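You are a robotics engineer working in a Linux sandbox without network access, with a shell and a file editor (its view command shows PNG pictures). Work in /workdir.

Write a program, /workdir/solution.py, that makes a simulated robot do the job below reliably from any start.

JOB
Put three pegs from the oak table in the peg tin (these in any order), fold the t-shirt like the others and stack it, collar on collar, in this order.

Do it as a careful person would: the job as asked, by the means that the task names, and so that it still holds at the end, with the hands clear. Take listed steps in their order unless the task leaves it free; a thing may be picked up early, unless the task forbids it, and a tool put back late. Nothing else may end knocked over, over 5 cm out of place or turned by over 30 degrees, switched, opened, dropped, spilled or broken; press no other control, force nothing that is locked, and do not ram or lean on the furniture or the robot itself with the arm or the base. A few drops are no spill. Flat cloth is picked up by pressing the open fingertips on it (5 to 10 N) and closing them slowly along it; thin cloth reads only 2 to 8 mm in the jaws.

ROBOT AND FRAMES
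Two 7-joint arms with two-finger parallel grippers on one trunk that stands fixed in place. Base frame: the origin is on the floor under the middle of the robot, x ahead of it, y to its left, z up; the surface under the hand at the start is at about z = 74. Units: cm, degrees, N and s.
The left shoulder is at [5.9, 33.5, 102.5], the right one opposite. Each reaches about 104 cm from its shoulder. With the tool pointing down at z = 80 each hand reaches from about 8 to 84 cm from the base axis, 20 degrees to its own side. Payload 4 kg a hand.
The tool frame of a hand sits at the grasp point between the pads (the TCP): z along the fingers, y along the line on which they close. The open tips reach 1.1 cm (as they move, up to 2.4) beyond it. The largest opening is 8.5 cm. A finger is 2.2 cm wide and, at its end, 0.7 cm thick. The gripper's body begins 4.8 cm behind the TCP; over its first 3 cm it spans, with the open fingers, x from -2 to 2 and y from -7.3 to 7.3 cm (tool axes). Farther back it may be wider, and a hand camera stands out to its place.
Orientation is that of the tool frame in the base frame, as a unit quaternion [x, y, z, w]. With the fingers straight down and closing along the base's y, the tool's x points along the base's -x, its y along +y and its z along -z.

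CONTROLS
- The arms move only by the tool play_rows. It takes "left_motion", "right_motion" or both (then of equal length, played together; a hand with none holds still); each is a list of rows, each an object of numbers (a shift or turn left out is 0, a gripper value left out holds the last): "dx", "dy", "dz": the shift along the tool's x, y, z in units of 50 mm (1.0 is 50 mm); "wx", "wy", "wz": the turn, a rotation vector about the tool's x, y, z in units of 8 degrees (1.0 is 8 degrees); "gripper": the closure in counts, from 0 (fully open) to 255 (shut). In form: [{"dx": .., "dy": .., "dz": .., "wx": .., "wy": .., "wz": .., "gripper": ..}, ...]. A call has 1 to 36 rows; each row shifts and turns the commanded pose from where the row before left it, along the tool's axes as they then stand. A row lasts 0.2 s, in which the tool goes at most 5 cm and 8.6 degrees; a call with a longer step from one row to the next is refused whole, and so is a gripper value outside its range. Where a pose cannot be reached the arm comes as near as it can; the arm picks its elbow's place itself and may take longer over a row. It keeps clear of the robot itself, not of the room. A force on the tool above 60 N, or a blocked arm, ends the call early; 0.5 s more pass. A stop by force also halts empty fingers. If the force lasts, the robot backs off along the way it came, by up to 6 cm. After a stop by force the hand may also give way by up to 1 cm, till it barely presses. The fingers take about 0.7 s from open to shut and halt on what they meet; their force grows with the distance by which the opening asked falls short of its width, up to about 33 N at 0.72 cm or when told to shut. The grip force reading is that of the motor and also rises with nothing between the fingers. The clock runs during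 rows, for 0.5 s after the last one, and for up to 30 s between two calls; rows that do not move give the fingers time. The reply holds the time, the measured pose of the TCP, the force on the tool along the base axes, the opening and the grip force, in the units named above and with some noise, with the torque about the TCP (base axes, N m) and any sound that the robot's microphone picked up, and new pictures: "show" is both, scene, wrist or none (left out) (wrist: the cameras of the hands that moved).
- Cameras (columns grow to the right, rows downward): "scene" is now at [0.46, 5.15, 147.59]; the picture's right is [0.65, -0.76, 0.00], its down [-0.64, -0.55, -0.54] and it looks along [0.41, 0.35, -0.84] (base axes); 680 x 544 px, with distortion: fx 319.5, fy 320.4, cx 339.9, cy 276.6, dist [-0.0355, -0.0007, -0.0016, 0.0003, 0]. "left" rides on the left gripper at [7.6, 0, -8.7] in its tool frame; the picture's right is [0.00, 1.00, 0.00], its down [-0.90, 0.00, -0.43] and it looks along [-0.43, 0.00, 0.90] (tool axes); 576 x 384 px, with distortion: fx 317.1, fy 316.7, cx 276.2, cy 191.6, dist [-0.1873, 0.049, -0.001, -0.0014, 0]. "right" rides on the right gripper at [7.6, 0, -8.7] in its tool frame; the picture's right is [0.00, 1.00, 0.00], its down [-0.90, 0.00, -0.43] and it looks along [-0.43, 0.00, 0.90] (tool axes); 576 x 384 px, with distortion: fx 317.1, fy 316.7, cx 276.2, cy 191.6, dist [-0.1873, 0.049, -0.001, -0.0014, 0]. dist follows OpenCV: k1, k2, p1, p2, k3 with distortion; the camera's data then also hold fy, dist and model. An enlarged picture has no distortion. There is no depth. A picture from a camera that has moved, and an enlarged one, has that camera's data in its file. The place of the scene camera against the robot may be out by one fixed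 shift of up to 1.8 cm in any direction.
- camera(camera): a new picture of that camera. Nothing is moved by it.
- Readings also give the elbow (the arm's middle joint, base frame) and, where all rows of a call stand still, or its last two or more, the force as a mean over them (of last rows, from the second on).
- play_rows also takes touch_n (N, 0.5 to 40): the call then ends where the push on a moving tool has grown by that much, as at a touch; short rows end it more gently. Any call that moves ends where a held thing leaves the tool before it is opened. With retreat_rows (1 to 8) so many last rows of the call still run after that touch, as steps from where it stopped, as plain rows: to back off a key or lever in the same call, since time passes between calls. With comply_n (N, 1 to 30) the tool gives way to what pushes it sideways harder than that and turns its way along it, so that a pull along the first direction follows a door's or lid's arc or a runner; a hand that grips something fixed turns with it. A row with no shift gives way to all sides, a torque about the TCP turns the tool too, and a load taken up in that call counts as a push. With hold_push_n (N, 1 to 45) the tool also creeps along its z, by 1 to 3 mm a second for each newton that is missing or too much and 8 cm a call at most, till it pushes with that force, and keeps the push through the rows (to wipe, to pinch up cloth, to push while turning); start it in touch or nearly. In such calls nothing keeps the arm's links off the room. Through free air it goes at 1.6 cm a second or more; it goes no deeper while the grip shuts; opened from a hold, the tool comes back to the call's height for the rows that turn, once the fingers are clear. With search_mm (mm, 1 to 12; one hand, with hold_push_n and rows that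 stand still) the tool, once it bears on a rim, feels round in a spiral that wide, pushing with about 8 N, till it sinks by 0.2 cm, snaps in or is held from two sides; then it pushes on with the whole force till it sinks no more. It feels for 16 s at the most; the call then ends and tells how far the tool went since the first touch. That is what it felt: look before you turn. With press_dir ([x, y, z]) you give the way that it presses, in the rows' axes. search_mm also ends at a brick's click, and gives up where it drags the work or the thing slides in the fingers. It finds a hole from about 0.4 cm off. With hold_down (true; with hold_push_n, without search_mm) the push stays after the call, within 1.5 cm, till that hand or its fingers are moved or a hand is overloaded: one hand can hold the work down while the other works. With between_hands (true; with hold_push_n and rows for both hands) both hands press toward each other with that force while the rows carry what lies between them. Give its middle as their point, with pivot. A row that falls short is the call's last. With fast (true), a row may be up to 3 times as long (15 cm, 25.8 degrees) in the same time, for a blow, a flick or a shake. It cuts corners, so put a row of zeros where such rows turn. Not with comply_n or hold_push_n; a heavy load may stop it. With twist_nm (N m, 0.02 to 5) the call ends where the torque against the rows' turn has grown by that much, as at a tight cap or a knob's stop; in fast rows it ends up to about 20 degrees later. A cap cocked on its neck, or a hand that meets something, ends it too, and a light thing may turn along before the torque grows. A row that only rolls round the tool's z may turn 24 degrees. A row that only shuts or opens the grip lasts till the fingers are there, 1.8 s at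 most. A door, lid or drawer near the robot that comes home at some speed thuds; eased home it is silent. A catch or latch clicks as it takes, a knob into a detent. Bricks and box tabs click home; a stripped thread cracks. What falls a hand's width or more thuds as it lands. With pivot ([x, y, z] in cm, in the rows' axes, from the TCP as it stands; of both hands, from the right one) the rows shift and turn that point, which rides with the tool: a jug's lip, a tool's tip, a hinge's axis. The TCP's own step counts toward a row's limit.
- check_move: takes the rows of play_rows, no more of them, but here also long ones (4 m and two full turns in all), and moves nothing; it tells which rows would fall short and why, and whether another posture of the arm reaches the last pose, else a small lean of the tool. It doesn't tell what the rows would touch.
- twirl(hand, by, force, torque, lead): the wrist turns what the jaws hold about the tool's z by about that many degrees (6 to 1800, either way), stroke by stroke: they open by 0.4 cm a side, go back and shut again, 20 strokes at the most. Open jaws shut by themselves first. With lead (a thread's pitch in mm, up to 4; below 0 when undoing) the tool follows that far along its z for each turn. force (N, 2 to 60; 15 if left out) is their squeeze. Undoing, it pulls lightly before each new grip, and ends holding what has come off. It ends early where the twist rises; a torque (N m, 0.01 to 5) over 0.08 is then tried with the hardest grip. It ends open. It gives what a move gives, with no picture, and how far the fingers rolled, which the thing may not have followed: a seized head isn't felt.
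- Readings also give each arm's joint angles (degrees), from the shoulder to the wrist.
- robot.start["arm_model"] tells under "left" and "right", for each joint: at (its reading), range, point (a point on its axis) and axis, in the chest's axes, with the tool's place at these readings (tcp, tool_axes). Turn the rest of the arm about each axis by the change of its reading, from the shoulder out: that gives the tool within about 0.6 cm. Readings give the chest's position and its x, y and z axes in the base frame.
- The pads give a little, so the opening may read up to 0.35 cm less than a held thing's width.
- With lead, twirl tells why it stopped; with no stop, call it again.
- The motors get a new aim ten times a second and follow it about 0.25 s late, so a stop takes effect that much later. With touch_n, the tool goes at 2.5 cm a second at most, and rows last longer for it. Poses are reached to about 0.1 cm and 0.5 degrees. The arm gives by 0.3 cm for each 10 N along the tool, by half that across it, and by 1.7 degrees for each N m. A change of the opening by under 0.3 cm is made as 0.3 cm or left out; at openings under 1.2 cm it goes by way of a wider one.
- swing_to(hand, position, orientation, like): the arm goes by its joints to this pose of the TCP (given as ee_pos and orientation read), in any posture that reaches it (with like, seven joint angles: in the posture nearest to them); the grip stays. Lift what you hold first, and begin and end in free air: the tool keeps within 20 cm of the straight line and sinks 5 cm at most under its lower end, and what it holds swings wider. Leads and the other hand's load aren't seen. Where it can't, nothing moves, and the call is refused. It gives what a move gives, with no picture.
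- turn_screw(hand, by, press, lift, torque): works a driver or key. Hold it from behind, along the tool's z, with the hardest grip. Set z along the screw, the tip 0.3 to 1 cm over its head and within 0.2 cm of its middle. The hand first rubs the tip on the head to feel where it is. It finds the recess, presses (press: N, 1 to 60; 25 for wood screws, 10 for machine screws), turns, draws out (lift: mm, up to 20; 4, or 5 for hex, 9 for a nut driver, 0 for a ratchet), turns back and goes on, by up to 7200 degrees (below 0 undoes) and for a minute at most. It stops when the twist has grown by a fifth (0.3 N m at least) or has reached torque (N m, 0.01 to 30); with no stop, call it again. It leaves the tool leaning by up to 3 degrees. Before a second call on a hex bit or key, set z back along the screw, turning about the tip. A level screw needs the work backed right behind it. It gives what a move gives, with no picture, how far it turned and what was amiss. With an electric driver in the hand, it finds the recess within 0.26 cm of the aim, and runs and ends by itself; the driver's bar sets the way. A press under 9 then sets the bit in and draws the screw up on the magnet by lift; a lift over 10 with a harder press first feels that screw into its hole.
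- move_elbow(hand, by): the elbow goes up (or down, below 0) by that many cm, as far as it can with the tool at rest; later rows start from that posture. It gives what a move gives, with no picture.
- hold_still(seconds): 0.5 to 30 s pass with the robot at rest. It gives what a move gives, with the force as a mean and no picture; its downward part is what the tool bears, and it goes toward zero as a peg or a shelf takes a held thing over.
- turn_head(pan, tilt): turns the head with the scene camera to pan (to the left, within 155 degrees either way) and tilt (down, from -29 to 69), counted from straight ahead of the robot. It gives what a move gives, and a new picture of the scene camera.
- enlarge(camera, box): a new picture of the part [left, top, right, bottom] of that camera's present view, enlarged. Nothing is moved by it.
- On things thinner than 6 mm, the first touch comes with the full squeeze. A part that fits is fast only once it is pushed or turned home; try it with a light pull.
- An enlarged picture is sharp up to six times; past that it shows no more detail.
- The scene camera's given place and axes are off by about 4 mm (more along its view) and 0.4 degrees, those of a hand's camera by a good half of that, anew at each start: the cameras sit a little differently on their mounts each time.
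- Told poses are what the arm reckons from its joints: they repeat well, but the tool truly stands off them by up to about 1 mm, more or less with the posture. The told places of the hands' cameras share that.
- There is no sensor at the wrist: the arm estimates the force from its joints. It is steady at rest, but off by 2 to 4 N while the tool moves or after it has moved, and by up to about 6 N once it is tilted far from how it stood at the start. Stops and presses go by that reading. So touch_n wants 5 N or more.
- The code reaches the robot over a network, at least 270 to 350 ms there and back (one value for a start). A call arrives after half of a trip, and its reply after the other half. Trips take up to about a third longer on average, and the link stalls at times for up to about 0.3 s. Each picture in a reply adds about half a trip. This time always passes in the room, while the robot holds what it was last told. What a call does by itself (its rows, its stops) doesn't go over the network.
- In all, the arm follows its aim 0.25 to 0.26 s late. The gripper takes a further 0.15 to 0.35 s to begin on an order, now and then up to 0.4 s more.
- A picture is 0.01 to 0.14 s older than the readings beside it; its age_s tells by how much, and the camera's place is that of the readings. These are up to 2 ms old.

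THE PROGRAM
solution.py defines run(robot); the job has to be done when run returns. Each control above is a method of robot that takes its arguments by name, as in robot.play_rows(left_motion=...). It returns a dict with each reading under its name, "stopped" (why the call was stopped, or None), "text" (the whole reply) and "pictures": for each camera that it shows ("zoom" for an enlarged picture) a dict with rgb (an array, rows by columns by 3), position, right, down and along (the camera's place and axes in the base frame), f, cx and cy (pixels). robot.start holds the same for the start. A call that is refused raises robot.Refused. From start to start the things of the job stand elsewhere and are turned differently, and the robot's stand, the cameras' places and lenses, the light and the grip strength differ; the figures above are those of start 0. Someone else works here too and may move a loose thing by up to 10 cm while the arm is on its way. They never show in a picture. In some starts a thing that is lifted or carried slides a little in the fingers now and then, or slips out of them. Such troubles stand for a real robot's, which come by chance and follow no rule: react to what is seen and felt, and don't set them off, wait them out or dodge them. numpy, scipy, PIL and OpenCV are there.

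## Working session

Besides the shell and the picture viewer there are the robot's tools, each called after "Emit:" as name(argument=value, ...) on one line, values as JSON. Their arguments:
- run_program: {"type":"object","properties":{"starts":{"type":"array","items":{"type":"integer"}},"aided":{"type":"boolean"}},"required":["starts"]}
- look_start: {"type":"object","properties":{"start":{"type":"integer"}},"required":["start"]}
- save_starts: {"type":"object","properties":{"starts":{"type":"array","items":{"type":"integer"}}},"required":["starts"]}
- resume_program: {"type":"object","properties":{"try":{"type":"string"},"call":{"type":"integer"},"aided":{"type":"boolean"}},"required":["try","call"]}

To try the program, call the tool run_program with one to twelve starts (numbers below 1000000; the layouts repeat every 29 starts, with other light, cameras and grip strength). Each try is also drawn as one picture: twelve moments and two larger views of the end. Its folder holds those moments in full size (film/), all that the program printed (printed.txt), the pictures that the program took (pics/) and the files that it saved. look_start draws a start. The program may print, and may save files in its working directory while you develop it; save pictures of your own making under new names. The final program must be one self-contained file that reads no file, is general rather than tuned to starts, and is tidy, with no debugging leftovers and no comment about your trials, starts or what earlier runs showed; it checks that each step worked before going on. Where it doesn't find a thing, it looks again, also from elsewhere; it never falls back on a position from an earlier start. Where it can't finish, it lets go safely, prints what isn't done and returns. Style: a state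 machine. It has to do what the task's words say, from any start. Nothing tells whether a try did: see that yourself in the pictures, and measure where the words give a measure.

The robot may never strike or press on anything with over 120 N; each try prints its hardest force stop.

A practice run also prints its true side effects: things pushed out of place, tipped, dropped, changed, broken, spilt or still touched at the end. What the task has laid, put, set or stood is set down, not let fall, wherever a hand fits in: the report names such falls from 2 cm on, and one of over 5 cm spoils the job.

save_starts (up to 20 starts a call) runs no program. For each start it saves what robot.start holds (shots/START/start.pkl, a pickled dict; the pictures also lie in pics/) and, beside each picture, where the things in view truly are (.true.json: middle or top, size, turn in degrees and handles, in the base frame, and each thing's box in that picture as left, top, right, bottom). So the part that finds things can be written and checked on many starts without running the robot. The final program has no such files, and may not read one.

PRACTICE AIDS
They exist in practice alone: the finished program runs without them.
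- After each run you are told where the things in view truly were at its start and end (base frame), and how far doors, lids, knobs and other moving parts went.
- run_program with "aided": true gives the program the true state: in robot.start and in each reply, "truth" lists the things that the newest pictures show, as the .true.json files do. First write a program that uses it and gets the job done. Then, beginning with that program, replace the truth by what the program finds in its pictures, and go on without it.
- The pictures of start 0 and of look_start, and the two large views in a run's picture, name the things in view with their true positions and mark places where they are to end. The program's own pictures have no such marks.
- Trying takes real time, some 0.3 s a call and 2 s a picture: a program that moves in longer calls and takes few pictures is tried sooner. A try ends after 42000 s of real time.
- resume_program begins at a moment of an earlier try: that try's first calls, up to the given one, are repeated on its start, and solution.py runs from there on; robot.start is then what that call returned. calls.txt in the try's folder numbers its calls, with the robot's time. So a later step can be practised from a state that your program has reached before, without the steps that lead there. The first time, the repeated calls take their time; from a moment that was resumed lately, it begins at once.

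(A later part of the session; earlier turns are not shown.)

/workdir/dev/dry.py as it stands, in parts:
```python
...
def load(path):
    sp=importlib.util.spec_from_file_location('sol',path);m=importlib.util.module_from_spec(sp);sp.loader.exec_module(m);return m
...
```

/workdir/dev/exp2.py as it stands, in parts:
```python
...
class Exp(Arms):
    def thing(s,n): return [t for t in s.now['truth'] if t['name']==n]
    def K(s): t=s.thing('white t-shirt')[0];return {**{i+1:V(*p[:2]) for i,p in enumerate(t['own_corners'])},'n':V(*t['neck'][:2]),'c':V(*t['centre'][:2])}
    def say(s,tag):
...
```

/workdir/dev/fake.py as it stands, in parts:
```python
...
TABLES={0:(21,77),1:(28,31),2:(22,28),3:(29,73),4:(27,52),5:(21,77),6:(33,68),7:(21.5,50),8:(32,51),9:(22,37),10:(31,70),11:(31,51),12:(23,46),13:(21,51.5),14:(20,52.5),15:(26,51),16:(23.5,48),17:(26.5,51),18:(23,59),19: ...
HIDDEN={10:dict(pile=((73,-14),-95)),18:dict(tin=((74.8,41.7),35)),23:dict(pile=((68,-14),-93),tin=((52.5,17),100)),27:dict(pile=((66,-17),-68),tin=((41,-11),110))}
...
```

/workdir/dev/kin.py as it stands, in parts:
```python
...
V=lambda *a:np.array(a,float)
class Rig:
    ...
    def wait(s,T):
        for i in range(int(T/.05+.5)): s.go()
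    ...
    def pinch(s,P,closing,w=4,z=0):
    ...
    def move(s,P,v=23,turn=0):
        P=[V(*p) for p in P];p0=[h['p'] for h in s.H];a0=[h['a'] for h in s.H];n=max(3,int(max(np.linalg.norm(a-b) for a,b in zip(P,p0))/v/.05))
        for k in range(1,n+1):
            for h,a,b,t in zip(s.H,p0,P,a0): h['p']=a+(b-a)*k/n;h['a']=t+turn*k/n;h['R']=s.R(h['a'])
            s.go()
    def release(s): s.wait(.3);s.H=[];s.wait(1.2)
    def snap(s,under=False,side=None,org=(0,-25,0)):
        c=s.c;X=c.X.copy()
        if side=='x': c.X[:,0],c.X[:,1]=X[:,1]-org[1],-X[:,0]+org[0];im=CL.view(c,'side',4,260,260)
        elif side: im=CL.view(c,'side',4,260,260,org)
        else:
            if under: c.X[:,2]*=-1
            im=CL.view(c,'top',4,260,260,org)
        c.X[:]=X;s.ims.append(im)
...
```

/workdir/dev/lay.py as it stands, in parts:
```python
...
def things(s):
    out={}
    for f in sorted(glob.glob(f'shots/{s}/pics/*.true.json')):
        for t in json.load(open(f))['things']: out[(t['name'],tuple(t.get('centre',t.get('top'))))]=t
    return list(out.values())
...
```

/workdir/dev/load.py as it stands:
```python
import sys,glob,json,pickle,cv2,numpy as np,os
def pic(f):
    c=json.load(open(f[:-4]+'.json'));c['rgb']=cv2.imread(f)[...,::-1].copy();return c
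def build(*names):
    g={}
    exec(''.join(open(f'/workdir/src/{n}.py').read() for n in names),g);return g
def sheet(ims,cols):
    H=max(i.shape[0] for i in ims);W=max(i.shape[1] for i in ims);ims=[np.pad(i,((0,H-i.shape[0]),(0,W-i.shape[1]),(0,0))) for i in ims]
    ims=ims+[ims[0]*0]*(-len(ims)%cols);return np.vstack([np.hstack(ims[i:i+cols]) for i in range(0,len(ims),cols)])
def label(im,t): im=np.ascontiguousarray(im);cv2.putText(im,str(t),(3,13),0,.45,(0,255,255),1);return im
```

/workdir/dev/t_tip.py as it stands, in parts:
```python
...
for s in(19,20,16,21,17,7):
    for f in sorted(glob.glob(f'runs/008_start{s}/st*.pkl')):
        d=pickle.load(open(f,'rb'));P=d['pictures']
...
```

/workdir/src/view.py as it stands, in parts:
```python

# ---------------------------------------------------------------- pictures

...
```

View /workdir/tmp/a.png

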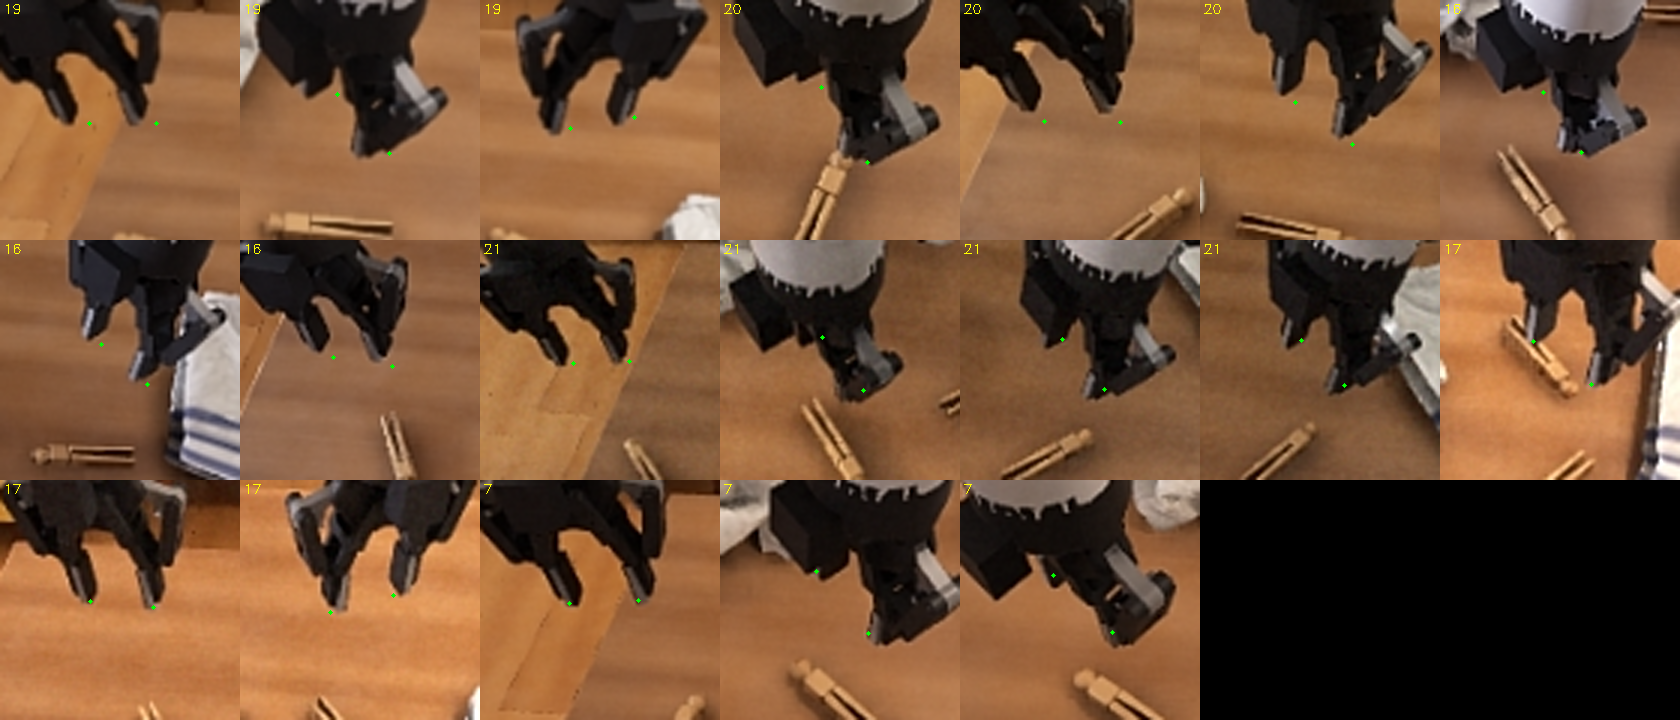

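View /workdir/tmp/b.png

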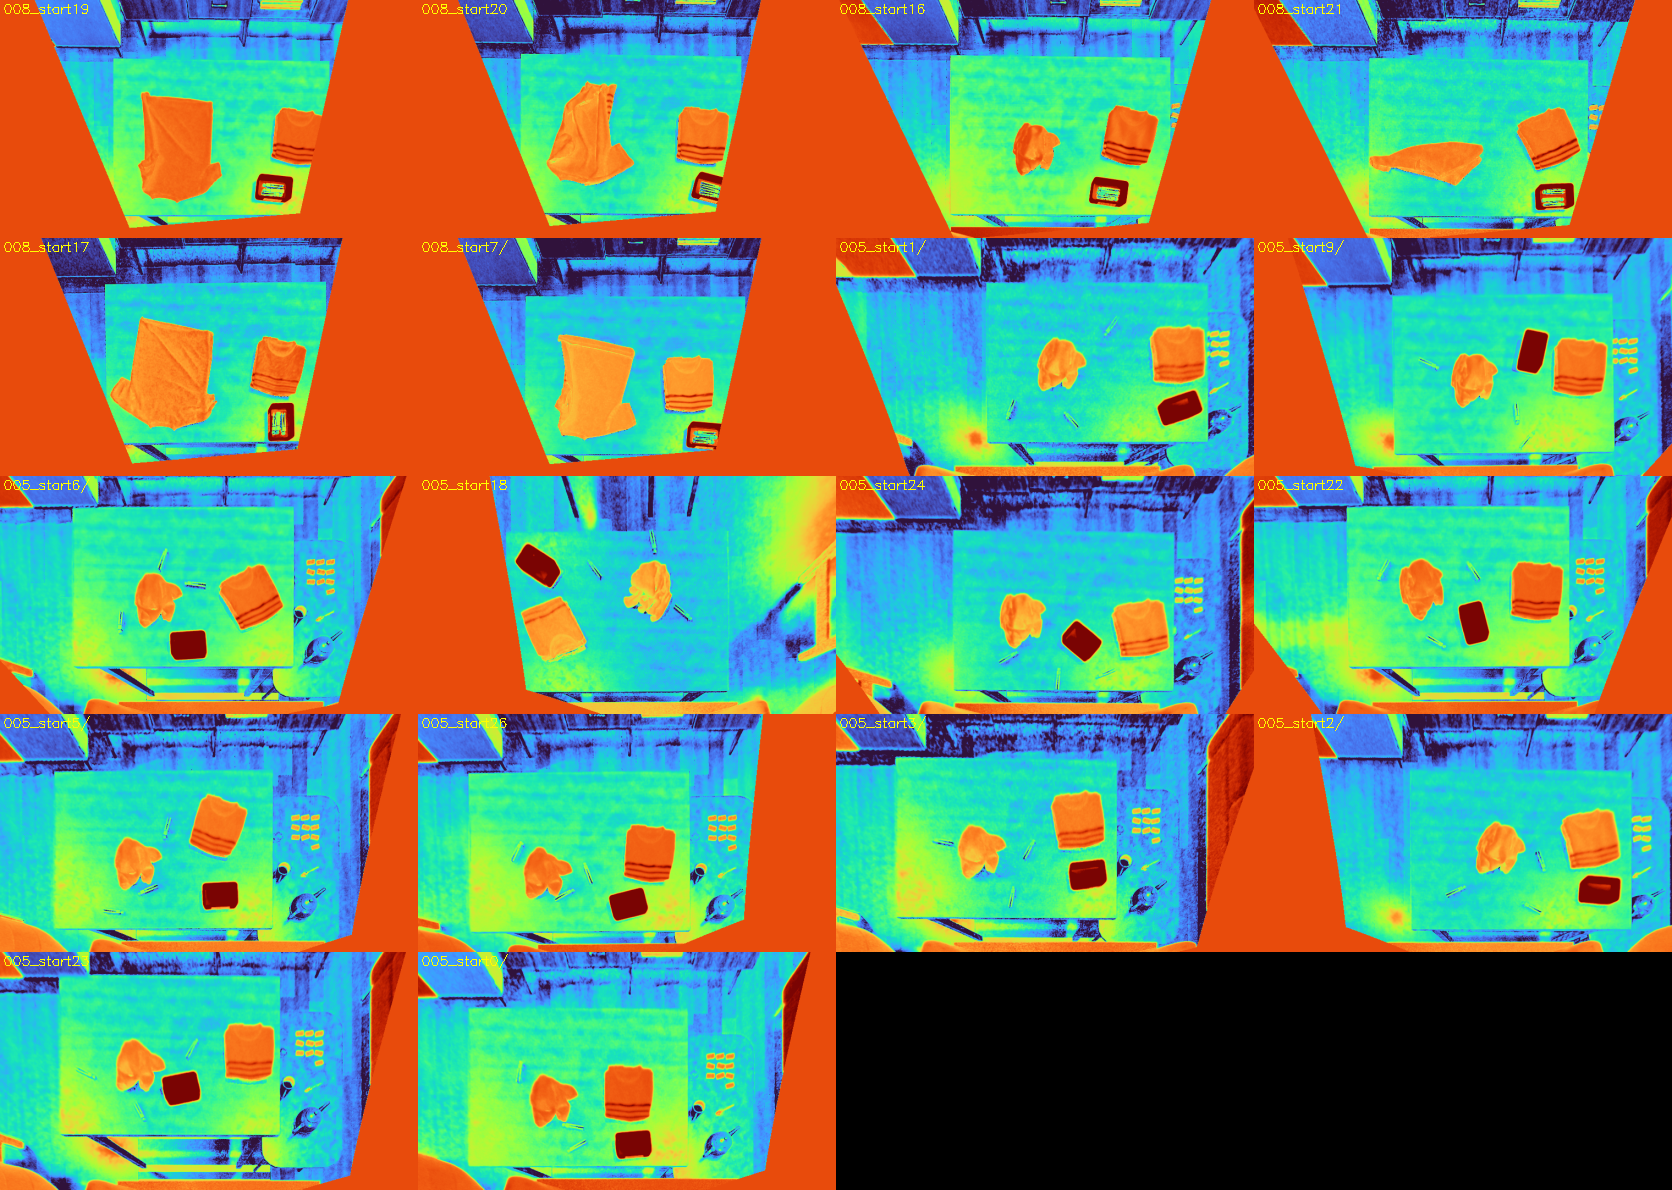

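```bash
cd /workdir && cat dev/tops.py; grep -h -E "SHIRT|PAIR" runs/008_start19/log.txt | cut -c1-60 | head -30; grep -E "^#" runs/008_start19/log.txt | awk '{print $1,$2,$(3),$(4),$5,$6}' | cut -c1-70 | sed -n '30,75p'; ls runs/008_start19/pics | tr '\n' ' '
```

```text
import sys,glob,json,cv2,numpy as np,os
def top(f,x0=18,x1=96,y0=-18,y1=62,px=5,z=74.5):
    im=cv2.imread(f);c=json.load(open(f[:-4]+'.json'));c=c.get('camera',c)
    X,Y=np.meshgrid(np.arange(x1,x0,-1/px),np.arange(y1,y0,-1/px),indexing='ij');P=np.stack([X,Y,X*0+z],-1)-c['position']
    w=P@np.array(c['along']);a=P@np.array(c['right'])/w;b=P@np.array(c['down'])/w
    d=c.get('dist') or [0]*5;r=a*a+b*b;k=1+d[0]*r+d[1]*r*r
    u=c['cx']+c['f']*(a*k+2*d[2]*a*b+d[3]*(r+2*a*a));v=c['cy']+c.get('fy',c['f'])*(b*k+d[2]*(r+2*b*b)+2*d[3]*a*b)
    return cv2.remap(im,u.astype('f4'),v.astype('f4'),cv2.INTER_CUBIC)
if __name__=='__main__':
    out=sys.argv[1];cols=int(sys.argv[2]);ims=[]
    for f in sys.argv[3:]:
        im=top(f);cv2.putText(im,f.split('/')[-3][-7:]+' '+os.path.basename(f)[:3],(4,14),0,.5,(0,255,255),1);ims.append(im)
    while len(ims)%cols: ims.append(ims[0]*0)
    cv2.imwrite(out,np.vstack([np.hstack(ims[i:i+cols]) for i in range(0,len(ims),cols)]))
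  SHIRT start [[50.8, 14.2, 77.3], [53.3, 9.7, 74.1], [56.5,
  SHIRT A [[43.2, 7.8, 77.0], [52.1, -1.6, 74.2], [49.7, -5.
PAIR 4 3
  SHIRT taut 48.6 [[25.9, 13.5, 93.3], [31.7, -4.3, 114.4], 
  SHIRT B43 [[50.3, 12.8, 75.2], [73.7, -5.0, 74.5], [72.2, 
PAIR 1 4
  SHIRT taut 37.8 [[28.4, 0.0, 115.8], [29.6, -2.3, 82.9], [
  SHIRT B14 [[75.7, 1.2, 75.1], [43.4, -5.4, 74.3], [39.7, 2
  SHIRT taut 30.9 [[29.0, 35.8, 123.5], [26.3, 3.0, 123.3], 
  SHIRT D [[79.1, 34.8, 75.3], [78.1, 4.9, 74.1], [47.2, 2.0
  SHIRT E [[80.3, 36.0, 74.8], [76.7, 5.3, 74.2], [44.6, 4.2
  SHIRT E [[77.5, 32.5, 74.9], [73.2, 2.4, 74.2], [41.1, 0.6
  SHIRT F [[77.4, 32.8, 74.5], [73.2, 2.4, 74.2], [40.8, 0.8
  SHIRT F [[76.7, 24.0, 75.8], [73.4, 2.8, 74.2], [40.8, 0.8
  SHIRT F [[76.0, 22.8, 75.8], [67.7, 2.4, 74.2], [44.4, 13.
  SHIRT F [[75.9, 21.8, 75.7], [69.7, 11.6, 76.1], [44.5, 13
  SHIRT G [[77.2, 22.0, 74.2], [71.2, 12.1, 75.6], [58.5, 11
#30 play_rows18 ['show'] t=93.2 real=214 r:[33.2,
#31 play_rows2 [] t=94.8 real=219 r:[33.2,
#32 play_rows6 ['touch_n'] t=96.6 real=226 r:[33.1,
#33 play_rows1 [] t=98.1 real=231 r:[33.3,
#34 play_rows3 [] t=99.6 real=236 r:[33.2,
#35 play_rows7 ['fast'] t=101.9 real=242 r:[33.2,
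#36 play_rows10 ['fast'] t=105.5 real=250 r:[20.5,
#37 camera    
#38 camera    
#39 enlarge    
#40 play_rows15 ['fast'] t=111.8 real=267 l:[57.4,
#41 play_rows4 [] t=114.3 real=282 l:[57.1,
#42 play_rows3 ['touch_n'] t=116.4 real=311 l:[57.4,
#43 play_rows7 ['hold_push_n'] t=120.7 real=396 l:[57.5,
#44 play_rows36 [] t=129.5 real=633 l:[45.9,
#45 play_rows3 [] t=130.9 real=661 l:[46.0,
#46 play_rows1 ['fast'] t=132.0 real=663 l:[46.0,
#47 play_rows9 ['fast'] t=134.9 real=670 l:[20.2,
#48 camera    
#49 enlarge    
#50 play_rows15 ['fast'] t=140.7 real=687 l:[47.0,
#51 play_rows4 [] t=143.1 real=718 l:[46.9,
#52 play_rows3 ['touch_n'] t=145.2 real=782 l:[47.0,
#53 play_rows9 ['hold_push_n'] t=150.2 real=1045 l:[47.1,
#54 play_rows8 ['fast'] t=152.8 real=1172 l:[28.7,
#55 play_rows7 ['touch_n', 'show'] t=155.3 real=1291
#56 play_rows22 [] t=162.1 real=1709 l:[71.9,
#57 play_rows1 ['fast'] t=163.2 real=1713 l:[71.9,
#58 play_rows16 ['fast'] t=168.0 real=1729 l:[20.2,
#59 camera    
#60 enlarge    
#61 play_rows18 ['fast'] t=174.4 real=1753 l:[71.6,
#62 play_rows4 [] t=176.8 real=1778 l:[71.8,
#63 play_rows3 ['touch_n'] t=178.9 real=1843 l:[71.8,
#64 play_rows9 ['hold_push_n'] t=187.8 real=2328 l:[71.9,
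#65 play_rows10 ['fast'] t=191.5 real=2489 l:[29.2,
#66 play_rows9 ['touch_n', 'show'] t=193.9 real=2610
#67 play_rows22 [] t=200.7 real=2870 l:[71.8,
#68 play_rows1 ['fast'] t=201.8 real=2874 l:[71.9,
#69 play_rows17 ['fast'] t=206.8 real=2886 l:[20.3,
#70 camera    
#71 enlarge    
#72 play_rows17 ['fast'] t=212.9 real=2908 l:[74.1,
#73 play_rows4 [] t=215.4 real=2918 l:[74.0,
#74 play_rows3 ['touch_n'] t=217.6 real=2947 l:[74.3,
#75 play_rows9 ['hold_push_n'] t=222.3 real=3055 l:[74.5,
000_left.json 000_left.png 000_right.json 000_right.png 000_scene.json 000_scene.png 005_scene.json 005_scene.png 006_scene.json 006_scene.png 007_left.json 007_left.png 007_scene.json 007_scene.png 011_left.json 011_left.png 021_scene.json 021_scene.png 022_left.json 022_left.png 022_scene.json 022_scene.png 026_left.json 026_left.png 036_scene.json 036_scene.png 037_right.json 037_right.png 037_scene.json 037_scene.png 041_right.json 041_right.png 050_scene.json 050_scene.png 051_scene.json 051_scene.png 052_zoom.json 052_zoom.png 064_scene.json 064_scene.png 065_zoom.json 065_zoom.png 073_scene.json 073_scene.png 078_scene.json 078_scene.png 079_zoom.json 079_zoom.png 087_scene.json 087_scene.png 092_scene.json 092_scene.png 093_zoom.json 093_zoom.png 100_scene.json 100_scene.png 105_scene.json 105_scene.png 106_zoom.json 106_zoom.png 108_left.json 108_left.png 108_right.json 108_right.png 120_scene.json 120_scene.png 121_zoom.json 121_zoom.png 130_scene.json 130_scene.png 131_zoom.json 131_zoom.png 140_scene.json 140_scene.png 141_zoom.json 141_zoom.png 150_scene.json 150_scene.png 151_zoom.json 151_zoom.png 160_scene.json 160_scene.png 161_zoom.json 161_zoom.png 170_scene.json 170_scene.png 171_zoom.json 171_zoom.png 173_left.json 173_left.png 173_right.json 173_right.png 185_scene.json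 185_scene.png 186_zoom.json 186_zoom.png 188_left.json 188_left.png 188_right.json 188_right.png 
```

```bash
cd /workdir && cat > dev/seq.py <<'E'
"""Top views of the zoom pictures of runs, one row a run, with the true corners."""
from load import *
from tops import top
def row(d,n0,n1,px=3.4,box=(16,96,-20,62)):
    ims=[]
    for f in sorted(glob.glob(d+'/st*.pkl')):
        s=pickle.load(open(f,'rb'))
        if 'zoom' not in s['pictures']: continue
        c=s['pictures']['zoom'];x0,x1,y0,y1=box
        X,Y=np.meshgrid(np.arange(x1,x0,-1/px),np.arange(y1,y0,-1/px),indexing='ij');P=np.stack([X,Y,X*0+74.5],-1)-c['position'];w=P@c['along']
        im=cv2.remap(c['rgb'][...,::-1].copy(),(c['cx']+c['f']*(P@c['right'])/w).astype('f4'),(c['cy']+c['f']*(P@c['down'])/w).astype('f4'),cv2.INTER_AREA)
        for t in s.get('truth',[]):
            if t['name']=='white t-shirt':
                for k,p in zip('1234n',t['own_corners']+[t['neck']]): cv2.putText(im,k,(int((y1-p[1])*px)-4,int((x1-p[0])*px)+4),0,.45,(0,0,255),1)
        ims.append(label(im,d[-7:]+' '+f[-7:-4]))
    ims=ims[n0:n1];return ims+[ims[0]*0]*(n1-n0-len(ims))
if __name__=='__main__':
    n0,n1=int(sys.argv[1]),int(sys.argv[2]);cv2.imwrite('tmp/a.png',sheet(sum((row(d,n0,n1) for d in sys.argv[3:]),[]),n1-n0))
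E
python dev/seq.py 0 6 runs/008_start{19,20,16,17,7} && echo ok
```

```text
ok
```

View /workdir/tmp/a.png

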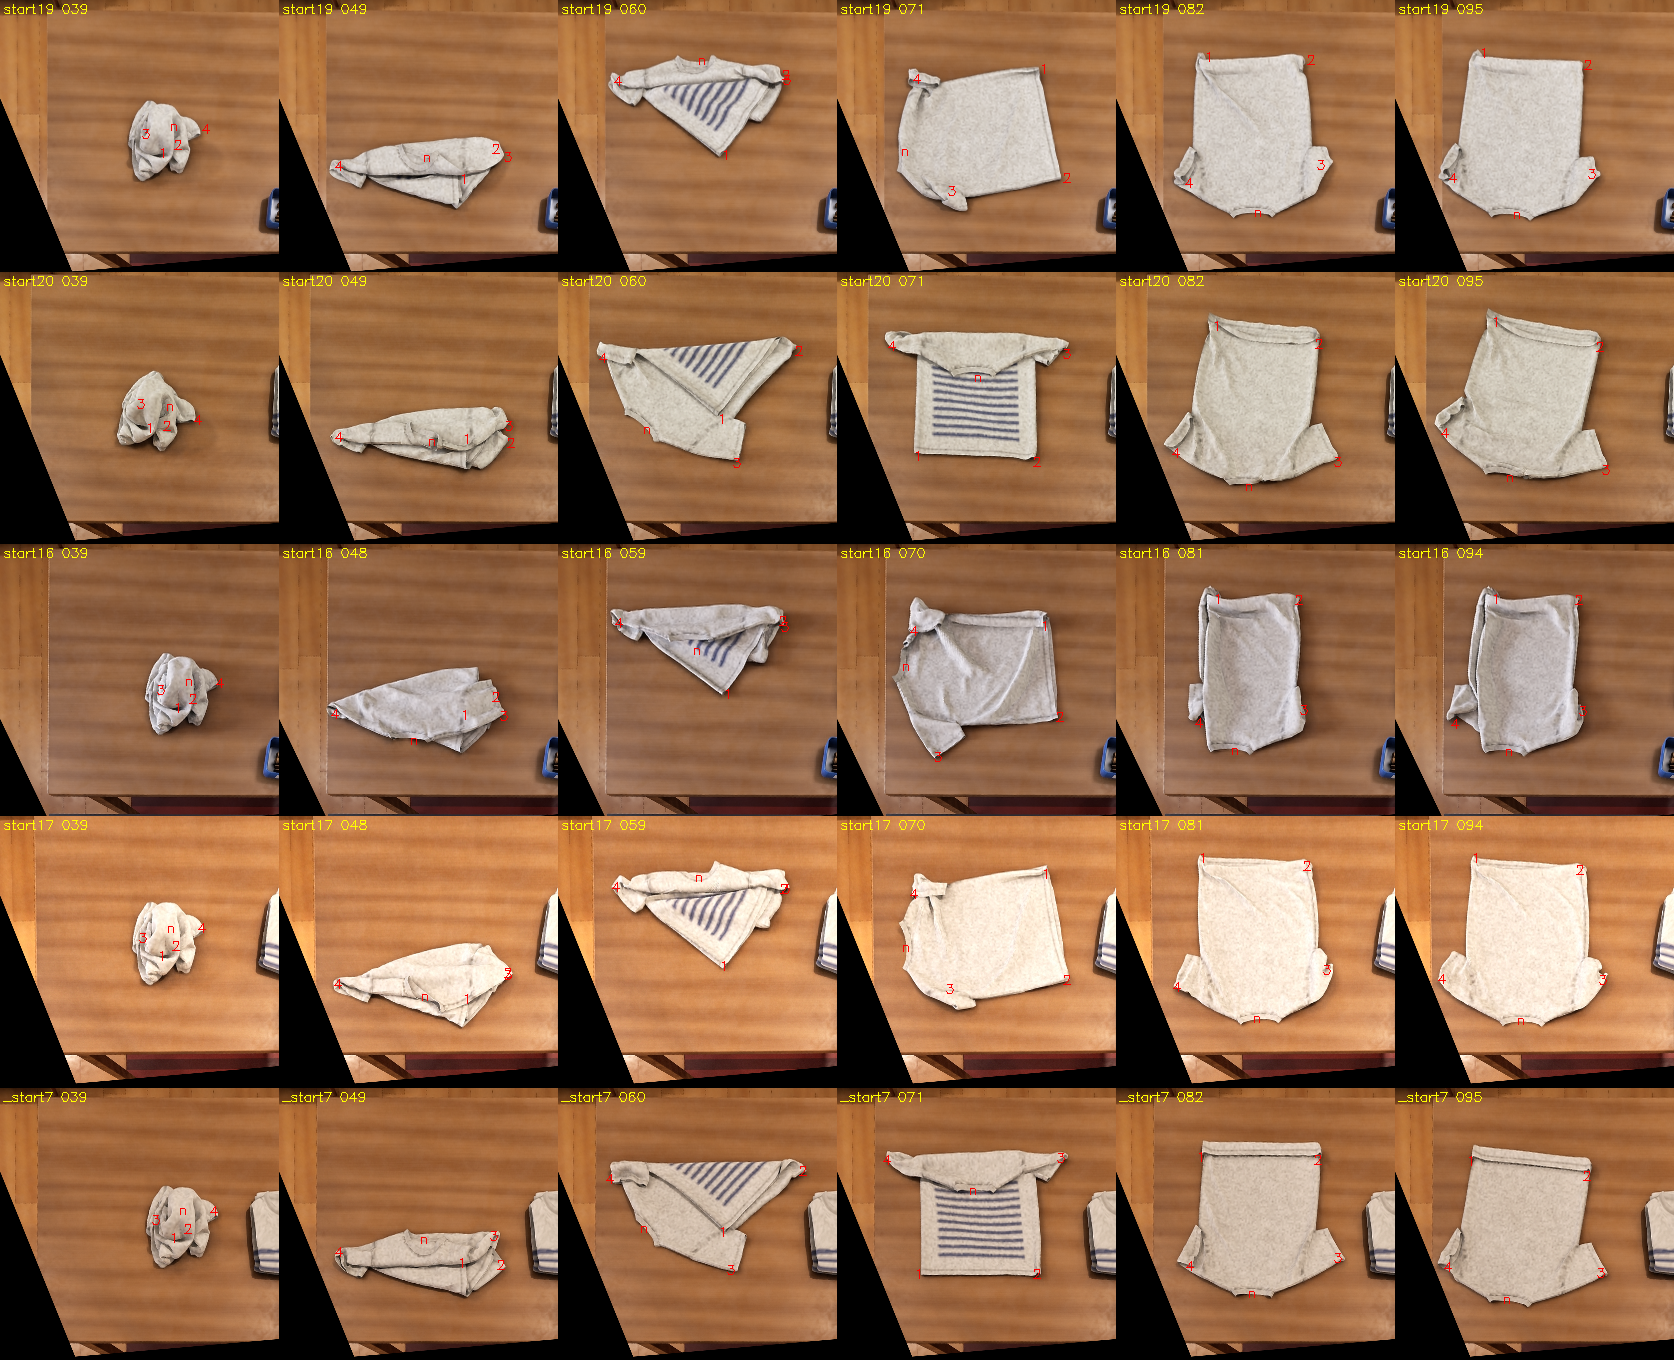

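```bash
cd /workdir && export OMP_NUM_THREADS=1 OPENBLAS_NUM_THREADS=1 && cat > tmp/l.py <<'E'
import sys;sys.path.insert(0,'dev')
from fake import *
for L in range(29):
    T=things(L);g=lambda n:[t for t in T if t['name']==n];hid=HIDDEN.get(L,{})
    pile=hid.get('pile') or (g('folded white t-shirt')[0]['centre'][:2],g('folded white t-shirt')[0]['yaw']);tin=hid.get('tin') or (g('peg tin')[0]['centre'][:2],g('peg tin')[0]['yaw'])
    sh=g('white t-shirt')[0];e=np.array(sh['own_corners'][3])-sh['centre']
    print(L,TABLES[L],'pile',np.round(pile[0]).astype(int),round(pile[1]+90),'tin',np.round(tin[0]).astype(int),round(tin[1]),'shirt',np.round(sh['centre'][:2]).astype(int),'s4',round(np.degrees(np.arctan2(e[1],e[0]))),round(np.hypot(*e[:2])),sh['own_corners'][3][2],'head',pickle.load(open(f'shots/{L}/start.pkl','rb'))['head pan, tilt'])
E
python tmp/l.py; cat dev/dry.py; cat dev/balls2.py
```

```text
0 (21, 77) pile [53  4] -1 tin [31  2] -85 shirt [50 39] s4 -68 12 74.1 head [40.3, 57.6]
1 (28, 31) pile [ 64 -53] 3 tin [ 41 -53] 109 shirt [60 -1] s4 -79 12 74.1 head [-17.1, 55.2]
2 (22, 28) pile [ 61 -53] 12 tin [ 38 -56] 85 shirt [ 56 -12] s4 -82 12 74.1 head [-24.4, 55.5]
3 (29, 73) pile [ 69 -10] 9 tin [ 45 -14] 97 shirt [56 34] s4 -68 12 74.1 head [13.9, 53.7]
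4 (27, 52) pile [ 65 -24] 14 tin [ 36 -22] -76 shirt [61 15] s4 -81 12 74.1 head [-4.0, 51.9]
5 (21, 77) pile [66  2] -19 tin [36  1] -88 shirt [50 39] s4 -68 12 74.1 head [29.1, 56.6]
6 (33, 68) pile [ 61 -13] 29 tin [40 14] 94 shirt [60 29] s4 -68 12 74.1 head [21.8, 52.9]
7 (21.5, 50) pile [ 52 -21] 2 tin [ 29 -28] -95 shirt [55 10] s4 -66 12 74.1 head [-5.2, 60.5]
8 (32, 51) pile [ 64 -33] -2 tin [ 44 -24] -90 shirt [62 20] s4 -93 12 74.1 head [-0.4, 51.9]
9 (22, 37) pile [ 59 -46] -4 tin [ 65 -25] 167 shirt [54  1] s4 -64 12 74.1 head [2.1, 61.1]
10 (31, 70) pile [ 73 -14] -5 tin [ 51 -15] -85 shirt [60 29] s4 -68 12 74.1 head [12.8, 52.1]
11 (31, 51) pile [ 65 -29] -9 tin [60 -8] 163 shirt [66 17] s4 -69 12 74.1 head [5.6, 58.5]
12 (23, 46) pile [ 64 -31] 26 tin [ 36 -23] -120 shirt [51 12] s4 -48 12 74.1 head [-6.8, 57.6]
13 (21, 51.5) pile [ 57 -31] 3 tin [ 34 -14] -60 shirt [52 12] s4 -67 12 74.1 head [12.0, 52.9]
14 (20, 52.5) pile [ 59 -23] 14 tin [ 36 -39] -110 shirt [55 12] s4 -74 12 74.1 head [-5.9, 61.6]
15 (26, 51) pile [ 68 -18] -10 tin [ 41 -19] -101 shirt [62 11] s4 -87 12 74.1 head [-9.5, 55.6]
16 (23.5, 48) pile [ 56 -33] -12 tin [ 31 -24] -98 shirt [50  9] s4 -68 12 74.1 head [-11.6, 59.5]
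17 (26.5, 51) pile [ 59 -25] -12 tin [ 35 -26] -179 shirt [58 14] s4 -65 12 74.1 head [-5.9, 56.6]
18 (23, 59) pile [48 36] 205 tin [75 42] 35 shirt [64 -7] s4 105 12 74.1 head [12.2, 48.8]
19 (21.5, 48) pile [ 57 -37] -8 tin [ 33 -26] -96 shirt [54 13] s4 -71 12 74.1 head [0.5, 60.1]
20 (22.5, 53) pile [ 56 -29] -5 tin [ 32 -33] -104 shirt [52 16] s4 -91 12 74.1 head [0.3, 56.2]
21 (21.5, 52.5) pile [ 56 -34] 25 tin [ 30 -36] -88 shirt [53 15] s4 -61 12 74.1 head [0.4, 66.0]
22 (34, 57) pile [ 64 -27] -3 tin [50  0] 14 shirt [65 23] s4 -44 12 74.1 head [12.2, 51.9]
23 (36, 72) pile [ 68 -14] -3 tin [52 17] 100 shirt [66 36] s4 -82 12 74.1 head [31.5, 51.0]
24 (22, 54) pile [ 49 -37] 11 tin [ 43 -10] 50 shirt [53 16] s4 -57 12 74.1 head [-6.5, 52.5]
25 (22, 43) pile [ 63 -38] -18 tin [ 36 -33] 102 shirt [56  3] s4 -57 12 74.1 head [-0.6, 57.3]
26 (21, 77) pile [55 -4] -6 tin [33  5] 103 shirt [47 42] s4 -77 12 74.1 head [27.7, 57.7]
27 (26, 60) pile [ 66 -17] 22 tin [ 41 -11] 110 shirt [56 24] s4 -68 12 74.1 head [20.6, 62.9]
28 (33, 62) pile [ 67 -19] 9 tin [ 46 -16] -88 shirt [61 27] s4 -89 12 74.1 head [19.3, 48.3]
import sys,os,time,importlib.util,traceback
sys.path.insert(0,'/workdir/dev')
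from fake import *
def load(path):
    sp=importlib.util.spec_from_file_location('sol',path);m=importlib.util.module_from_spec(sp);sp.loader.exec_module(m);return m
def one(start):
    d=f'/workdir/tmp/dry{start}';os.makedirs(d,exist_ok=True);t=time.time();f=Fake(start);os.chdir(d)
    f.key={19:53.8,20:52.4,16:50.5,21:53.3,17:57.8,7:54.7}[start]
    def striped():
        X=f.c.X[:,:3];T=f.c.T[:f.c.nf];return np.cross(X[T[:,1]]-X[T[:,0]],X[T[:,2]]-X[T[:,0]])[:,2].sum()>0
    f.striped=striped
    try: load('/workdir/solution.py').run(f)
    except Exception: traceback.print_exc()
    print(start,'t',round(f.t),'active',round(f.active),'real',round(time.time()-t),f.notes,flush=True);return f.film
if __name__=='__main__':
    from multiprocessing import Pool
    F=Pool(2).map(one,list(map(int,sys.argv[1:])),1);n=max(map(len,F));cols=7 if n<=14 else 8
    im=np.vstack([sheet(f,cols) for f in F if f]);cv2.imwrite('/workdir/tmp/a.png',im)
import sys;sys.path.insert(0,'/workdir/dev')
from fake import *
A=np.load('/workdir/dev/balls_all.npy')
def one(i):
    c=CL.Cloth();c.X[:]=A[i];c.O[:]=c.X;k=c.keys[3];u=c.X[k,:2]/np.linalg.norm(c.X[k,:2]);idx=np.where(np.linalg.norm(c.uv-c.uv[k],axis=1)<1)[0]
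    for j in range(50):
        c.step(.05,idx,c.X[idx,:3]+[*(u*.5),(.4-c.X[k,2])*.2])
        near=np.linalg.norm(c.X[:,:2]-(c.X[k,:2]-u*2),axis=1)<3.5
        if np.linalg.norm(c.uv[near]-c.uv[k],axis=1).max()<11: break
    for j in range(12): c.step(.05)
    c.X[:,:2]-=c.X[:,:2].mean(0)
    return c.X,np.linalg.norm(c.X[k,:2]),CL.view(c,W=150,H=150)
if __name__=='__main__':
    from multiprocessing import Pool
    R=Pool(2).map(one,range(24));G=[r for r in R if r[1]<18];print(len(G));np.save('/workdir/dev/balls.npy',[r[0] for r in G])
    cv2.imwrite('/workdir/tmp/b.png',sheet([r[2] for r in G],12))
```

```bash
cd /workdir && export OMP_NUM_THREADS=1 OPENBLAS_NUM_THREADS=1 && cat > dev/rec2.py <<'E'
from kin import *
from multiprocessing import Pool
import os
def strip(par):
    r=Rig(**par);f='/workdir/tmp/strip%s.npy'%('_'.join(map(str,par.values())))
    if os.path.exists(f): r.c.X[:]=np.load(f);r.c.O[:]=r.c.X;r.c.V[:]=0;return r
    a=10.3;tp=1.2;S,Hm=-5.2,-48;H=18
    r.pinch([(-a+tp,S),(-a,Hm)],[0,0]);both=lambda x,z:[(x+tp,S+.7,z),(x,Hm-.7,z)]
    r.move(both(-a+H*.9,H));r.wait(.3);r.move(both(-a+H*.9-4,H-2));r.move(both(-a,2.5));r.move(both(-a-2,.8));r.release()
    e=r.c.X[abs(r.c.uv[:,1]+35)<5,0].min();x=e+2*a-.3;H=15
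    r.pinch([(x-tp,S),(x,Hm)],[0,0]);f=lambda t,dz=0,dx=0:[(x-tp-H*.95*t+dx,S+.7,H*t+dz),(x-H*.95*t+dx,Hm-.7,H*t+dz)]
    r.move(f(1));r.wait(.3);r.move(f(.85,0,1));r.move(f(.1,.8));r.move(f(0,.8,-.3));r.release();np.save(f,r.c.X);return r
def run(o):
    r=strip(o.get('par',{}));r.snap()
    m=abs(r.c.uv[:,1]+25)<4;x0,x1=r.c.X[m,0].min(),r.c.X[m,0].max();y=r.c.X[:,1].max()-25.3;ins=4.5;xm=(x0+x1)/2
    def lay(g,y,dr=0):
        r.move(g(y,28));r.move(g(y+14,28));r.wait(.6);r.snap(side='y');r.move(g(y+10,23));r.move(g(y-12,3));r.move(g(y-14-dr,1.5));r.release();r.snap()
    if o['m']=='one': r.pinch([(xm,y)],[90],w=o.get('w',4.5));lay(lambda y,z:[(xm,y,z)],y)
    else:
        r.pinch([(x0+ins,y),(x1-ins,y)],[90,90],w=4.5);lay(lambda y,z:[(x0+ins-.3,y,z),(x1-ins+.3,y,z)],y)
        X=r.c.X;xm=(X[:,0].min()+X[:,0].max())/2;y=X[:,1].min()+o.get('ins',2);r.pinch([(xm,y)],[90],w=o.get('w',5));r.move([(xm,y+12,14)]);r.move([(xm,y+14,28)]);lay(lambda y,z:[(xm,y,z)],y+14)
    r.snap(under=True);X=r.c.X;print(o,np.ptp(X[:,:3],axis=0).round(1),flush=True);return r.ims
if __name__=='__main__':
    O=eval(sys.argv[1]);cv2.imwrite('tmp/a.png',sheet(Pool(2).map(run,O,1)))
E
time python dev/rec2.py "[dict(m='one'),dict(m='one',par=dict(bend=.02)),dict(m='two'),dict(m='two',par=dict(bend=.02))]"
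```

```text
multiprocessing.pool.RemoteTraceback: 
"""
Traceback (most recent call last):
  File "/workdir/dev/rec2.py", line 14, in run
    r=strip(o.get('par',{}));r.snap()
  File "/workdir/dev/rec2.py", line 12, in strip
    r.move(f(1));r.wait(.3);r.move(f(.85,0,1));r.move(f(.1,.8));r.move(f(0,.8,-.3));r.release();np.save(f,r.c.X);return r
                                                                                                ~~~~~~~^^^^^^^^^
TypeError: expected str, bytes or os.PathLike object, not function
"""

The above exception was the direct cause of the following exception:

Traceback (most recent call last):
  File "/workdir/dev/rec2.py", line 24, in <module>
    O=eval(sys.argv[1]);cv2.imwrite('tmp/a.png',sheet(Pool(2).map(run,O,1)))
                                                      ~~~~~~~~~~~^^^^^^^^^
TypeError: expected str, bytes or os.PathLike object, not function

real	0m19.020s
user	0m37.323s
sys	0m0.078s
```

```bash
cd /workdir && export OMP_NUM_THREADS=1 OPENBLAS_NUM_THREADS=1 && sed -i "s/r=Rig(\*\*par);f='/r=Rig(**par);fn='/; s/os.path.exists(f): r.c.X\[:\]=np.load(f)/os.path.exists(fn): r.c.X[:]=np.load(fn)/; s/np.save(f,/np.save(fn,/" dev/rec2.py && time python dev/rec2.py "[dict(m='one'),dict(m='one',par=dict(bend=.02)),dict(m='two'),dict(m='two',par=dict(bend=.02))]"
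```

```text
{'m': 'one', 'par': {'bend': 0.02}} [33.2 28.9  4.9]
{'m': 'one'} [22.5 25.5  4.9]
{'m': 'two', 'par': {'bend': 0.02}} [27.1 28.3  3.7]
{'m': 'two'} [22.5 25.   5.5]
real	0m33.271s
user	1m5.657s
sys	0m0.092s
```

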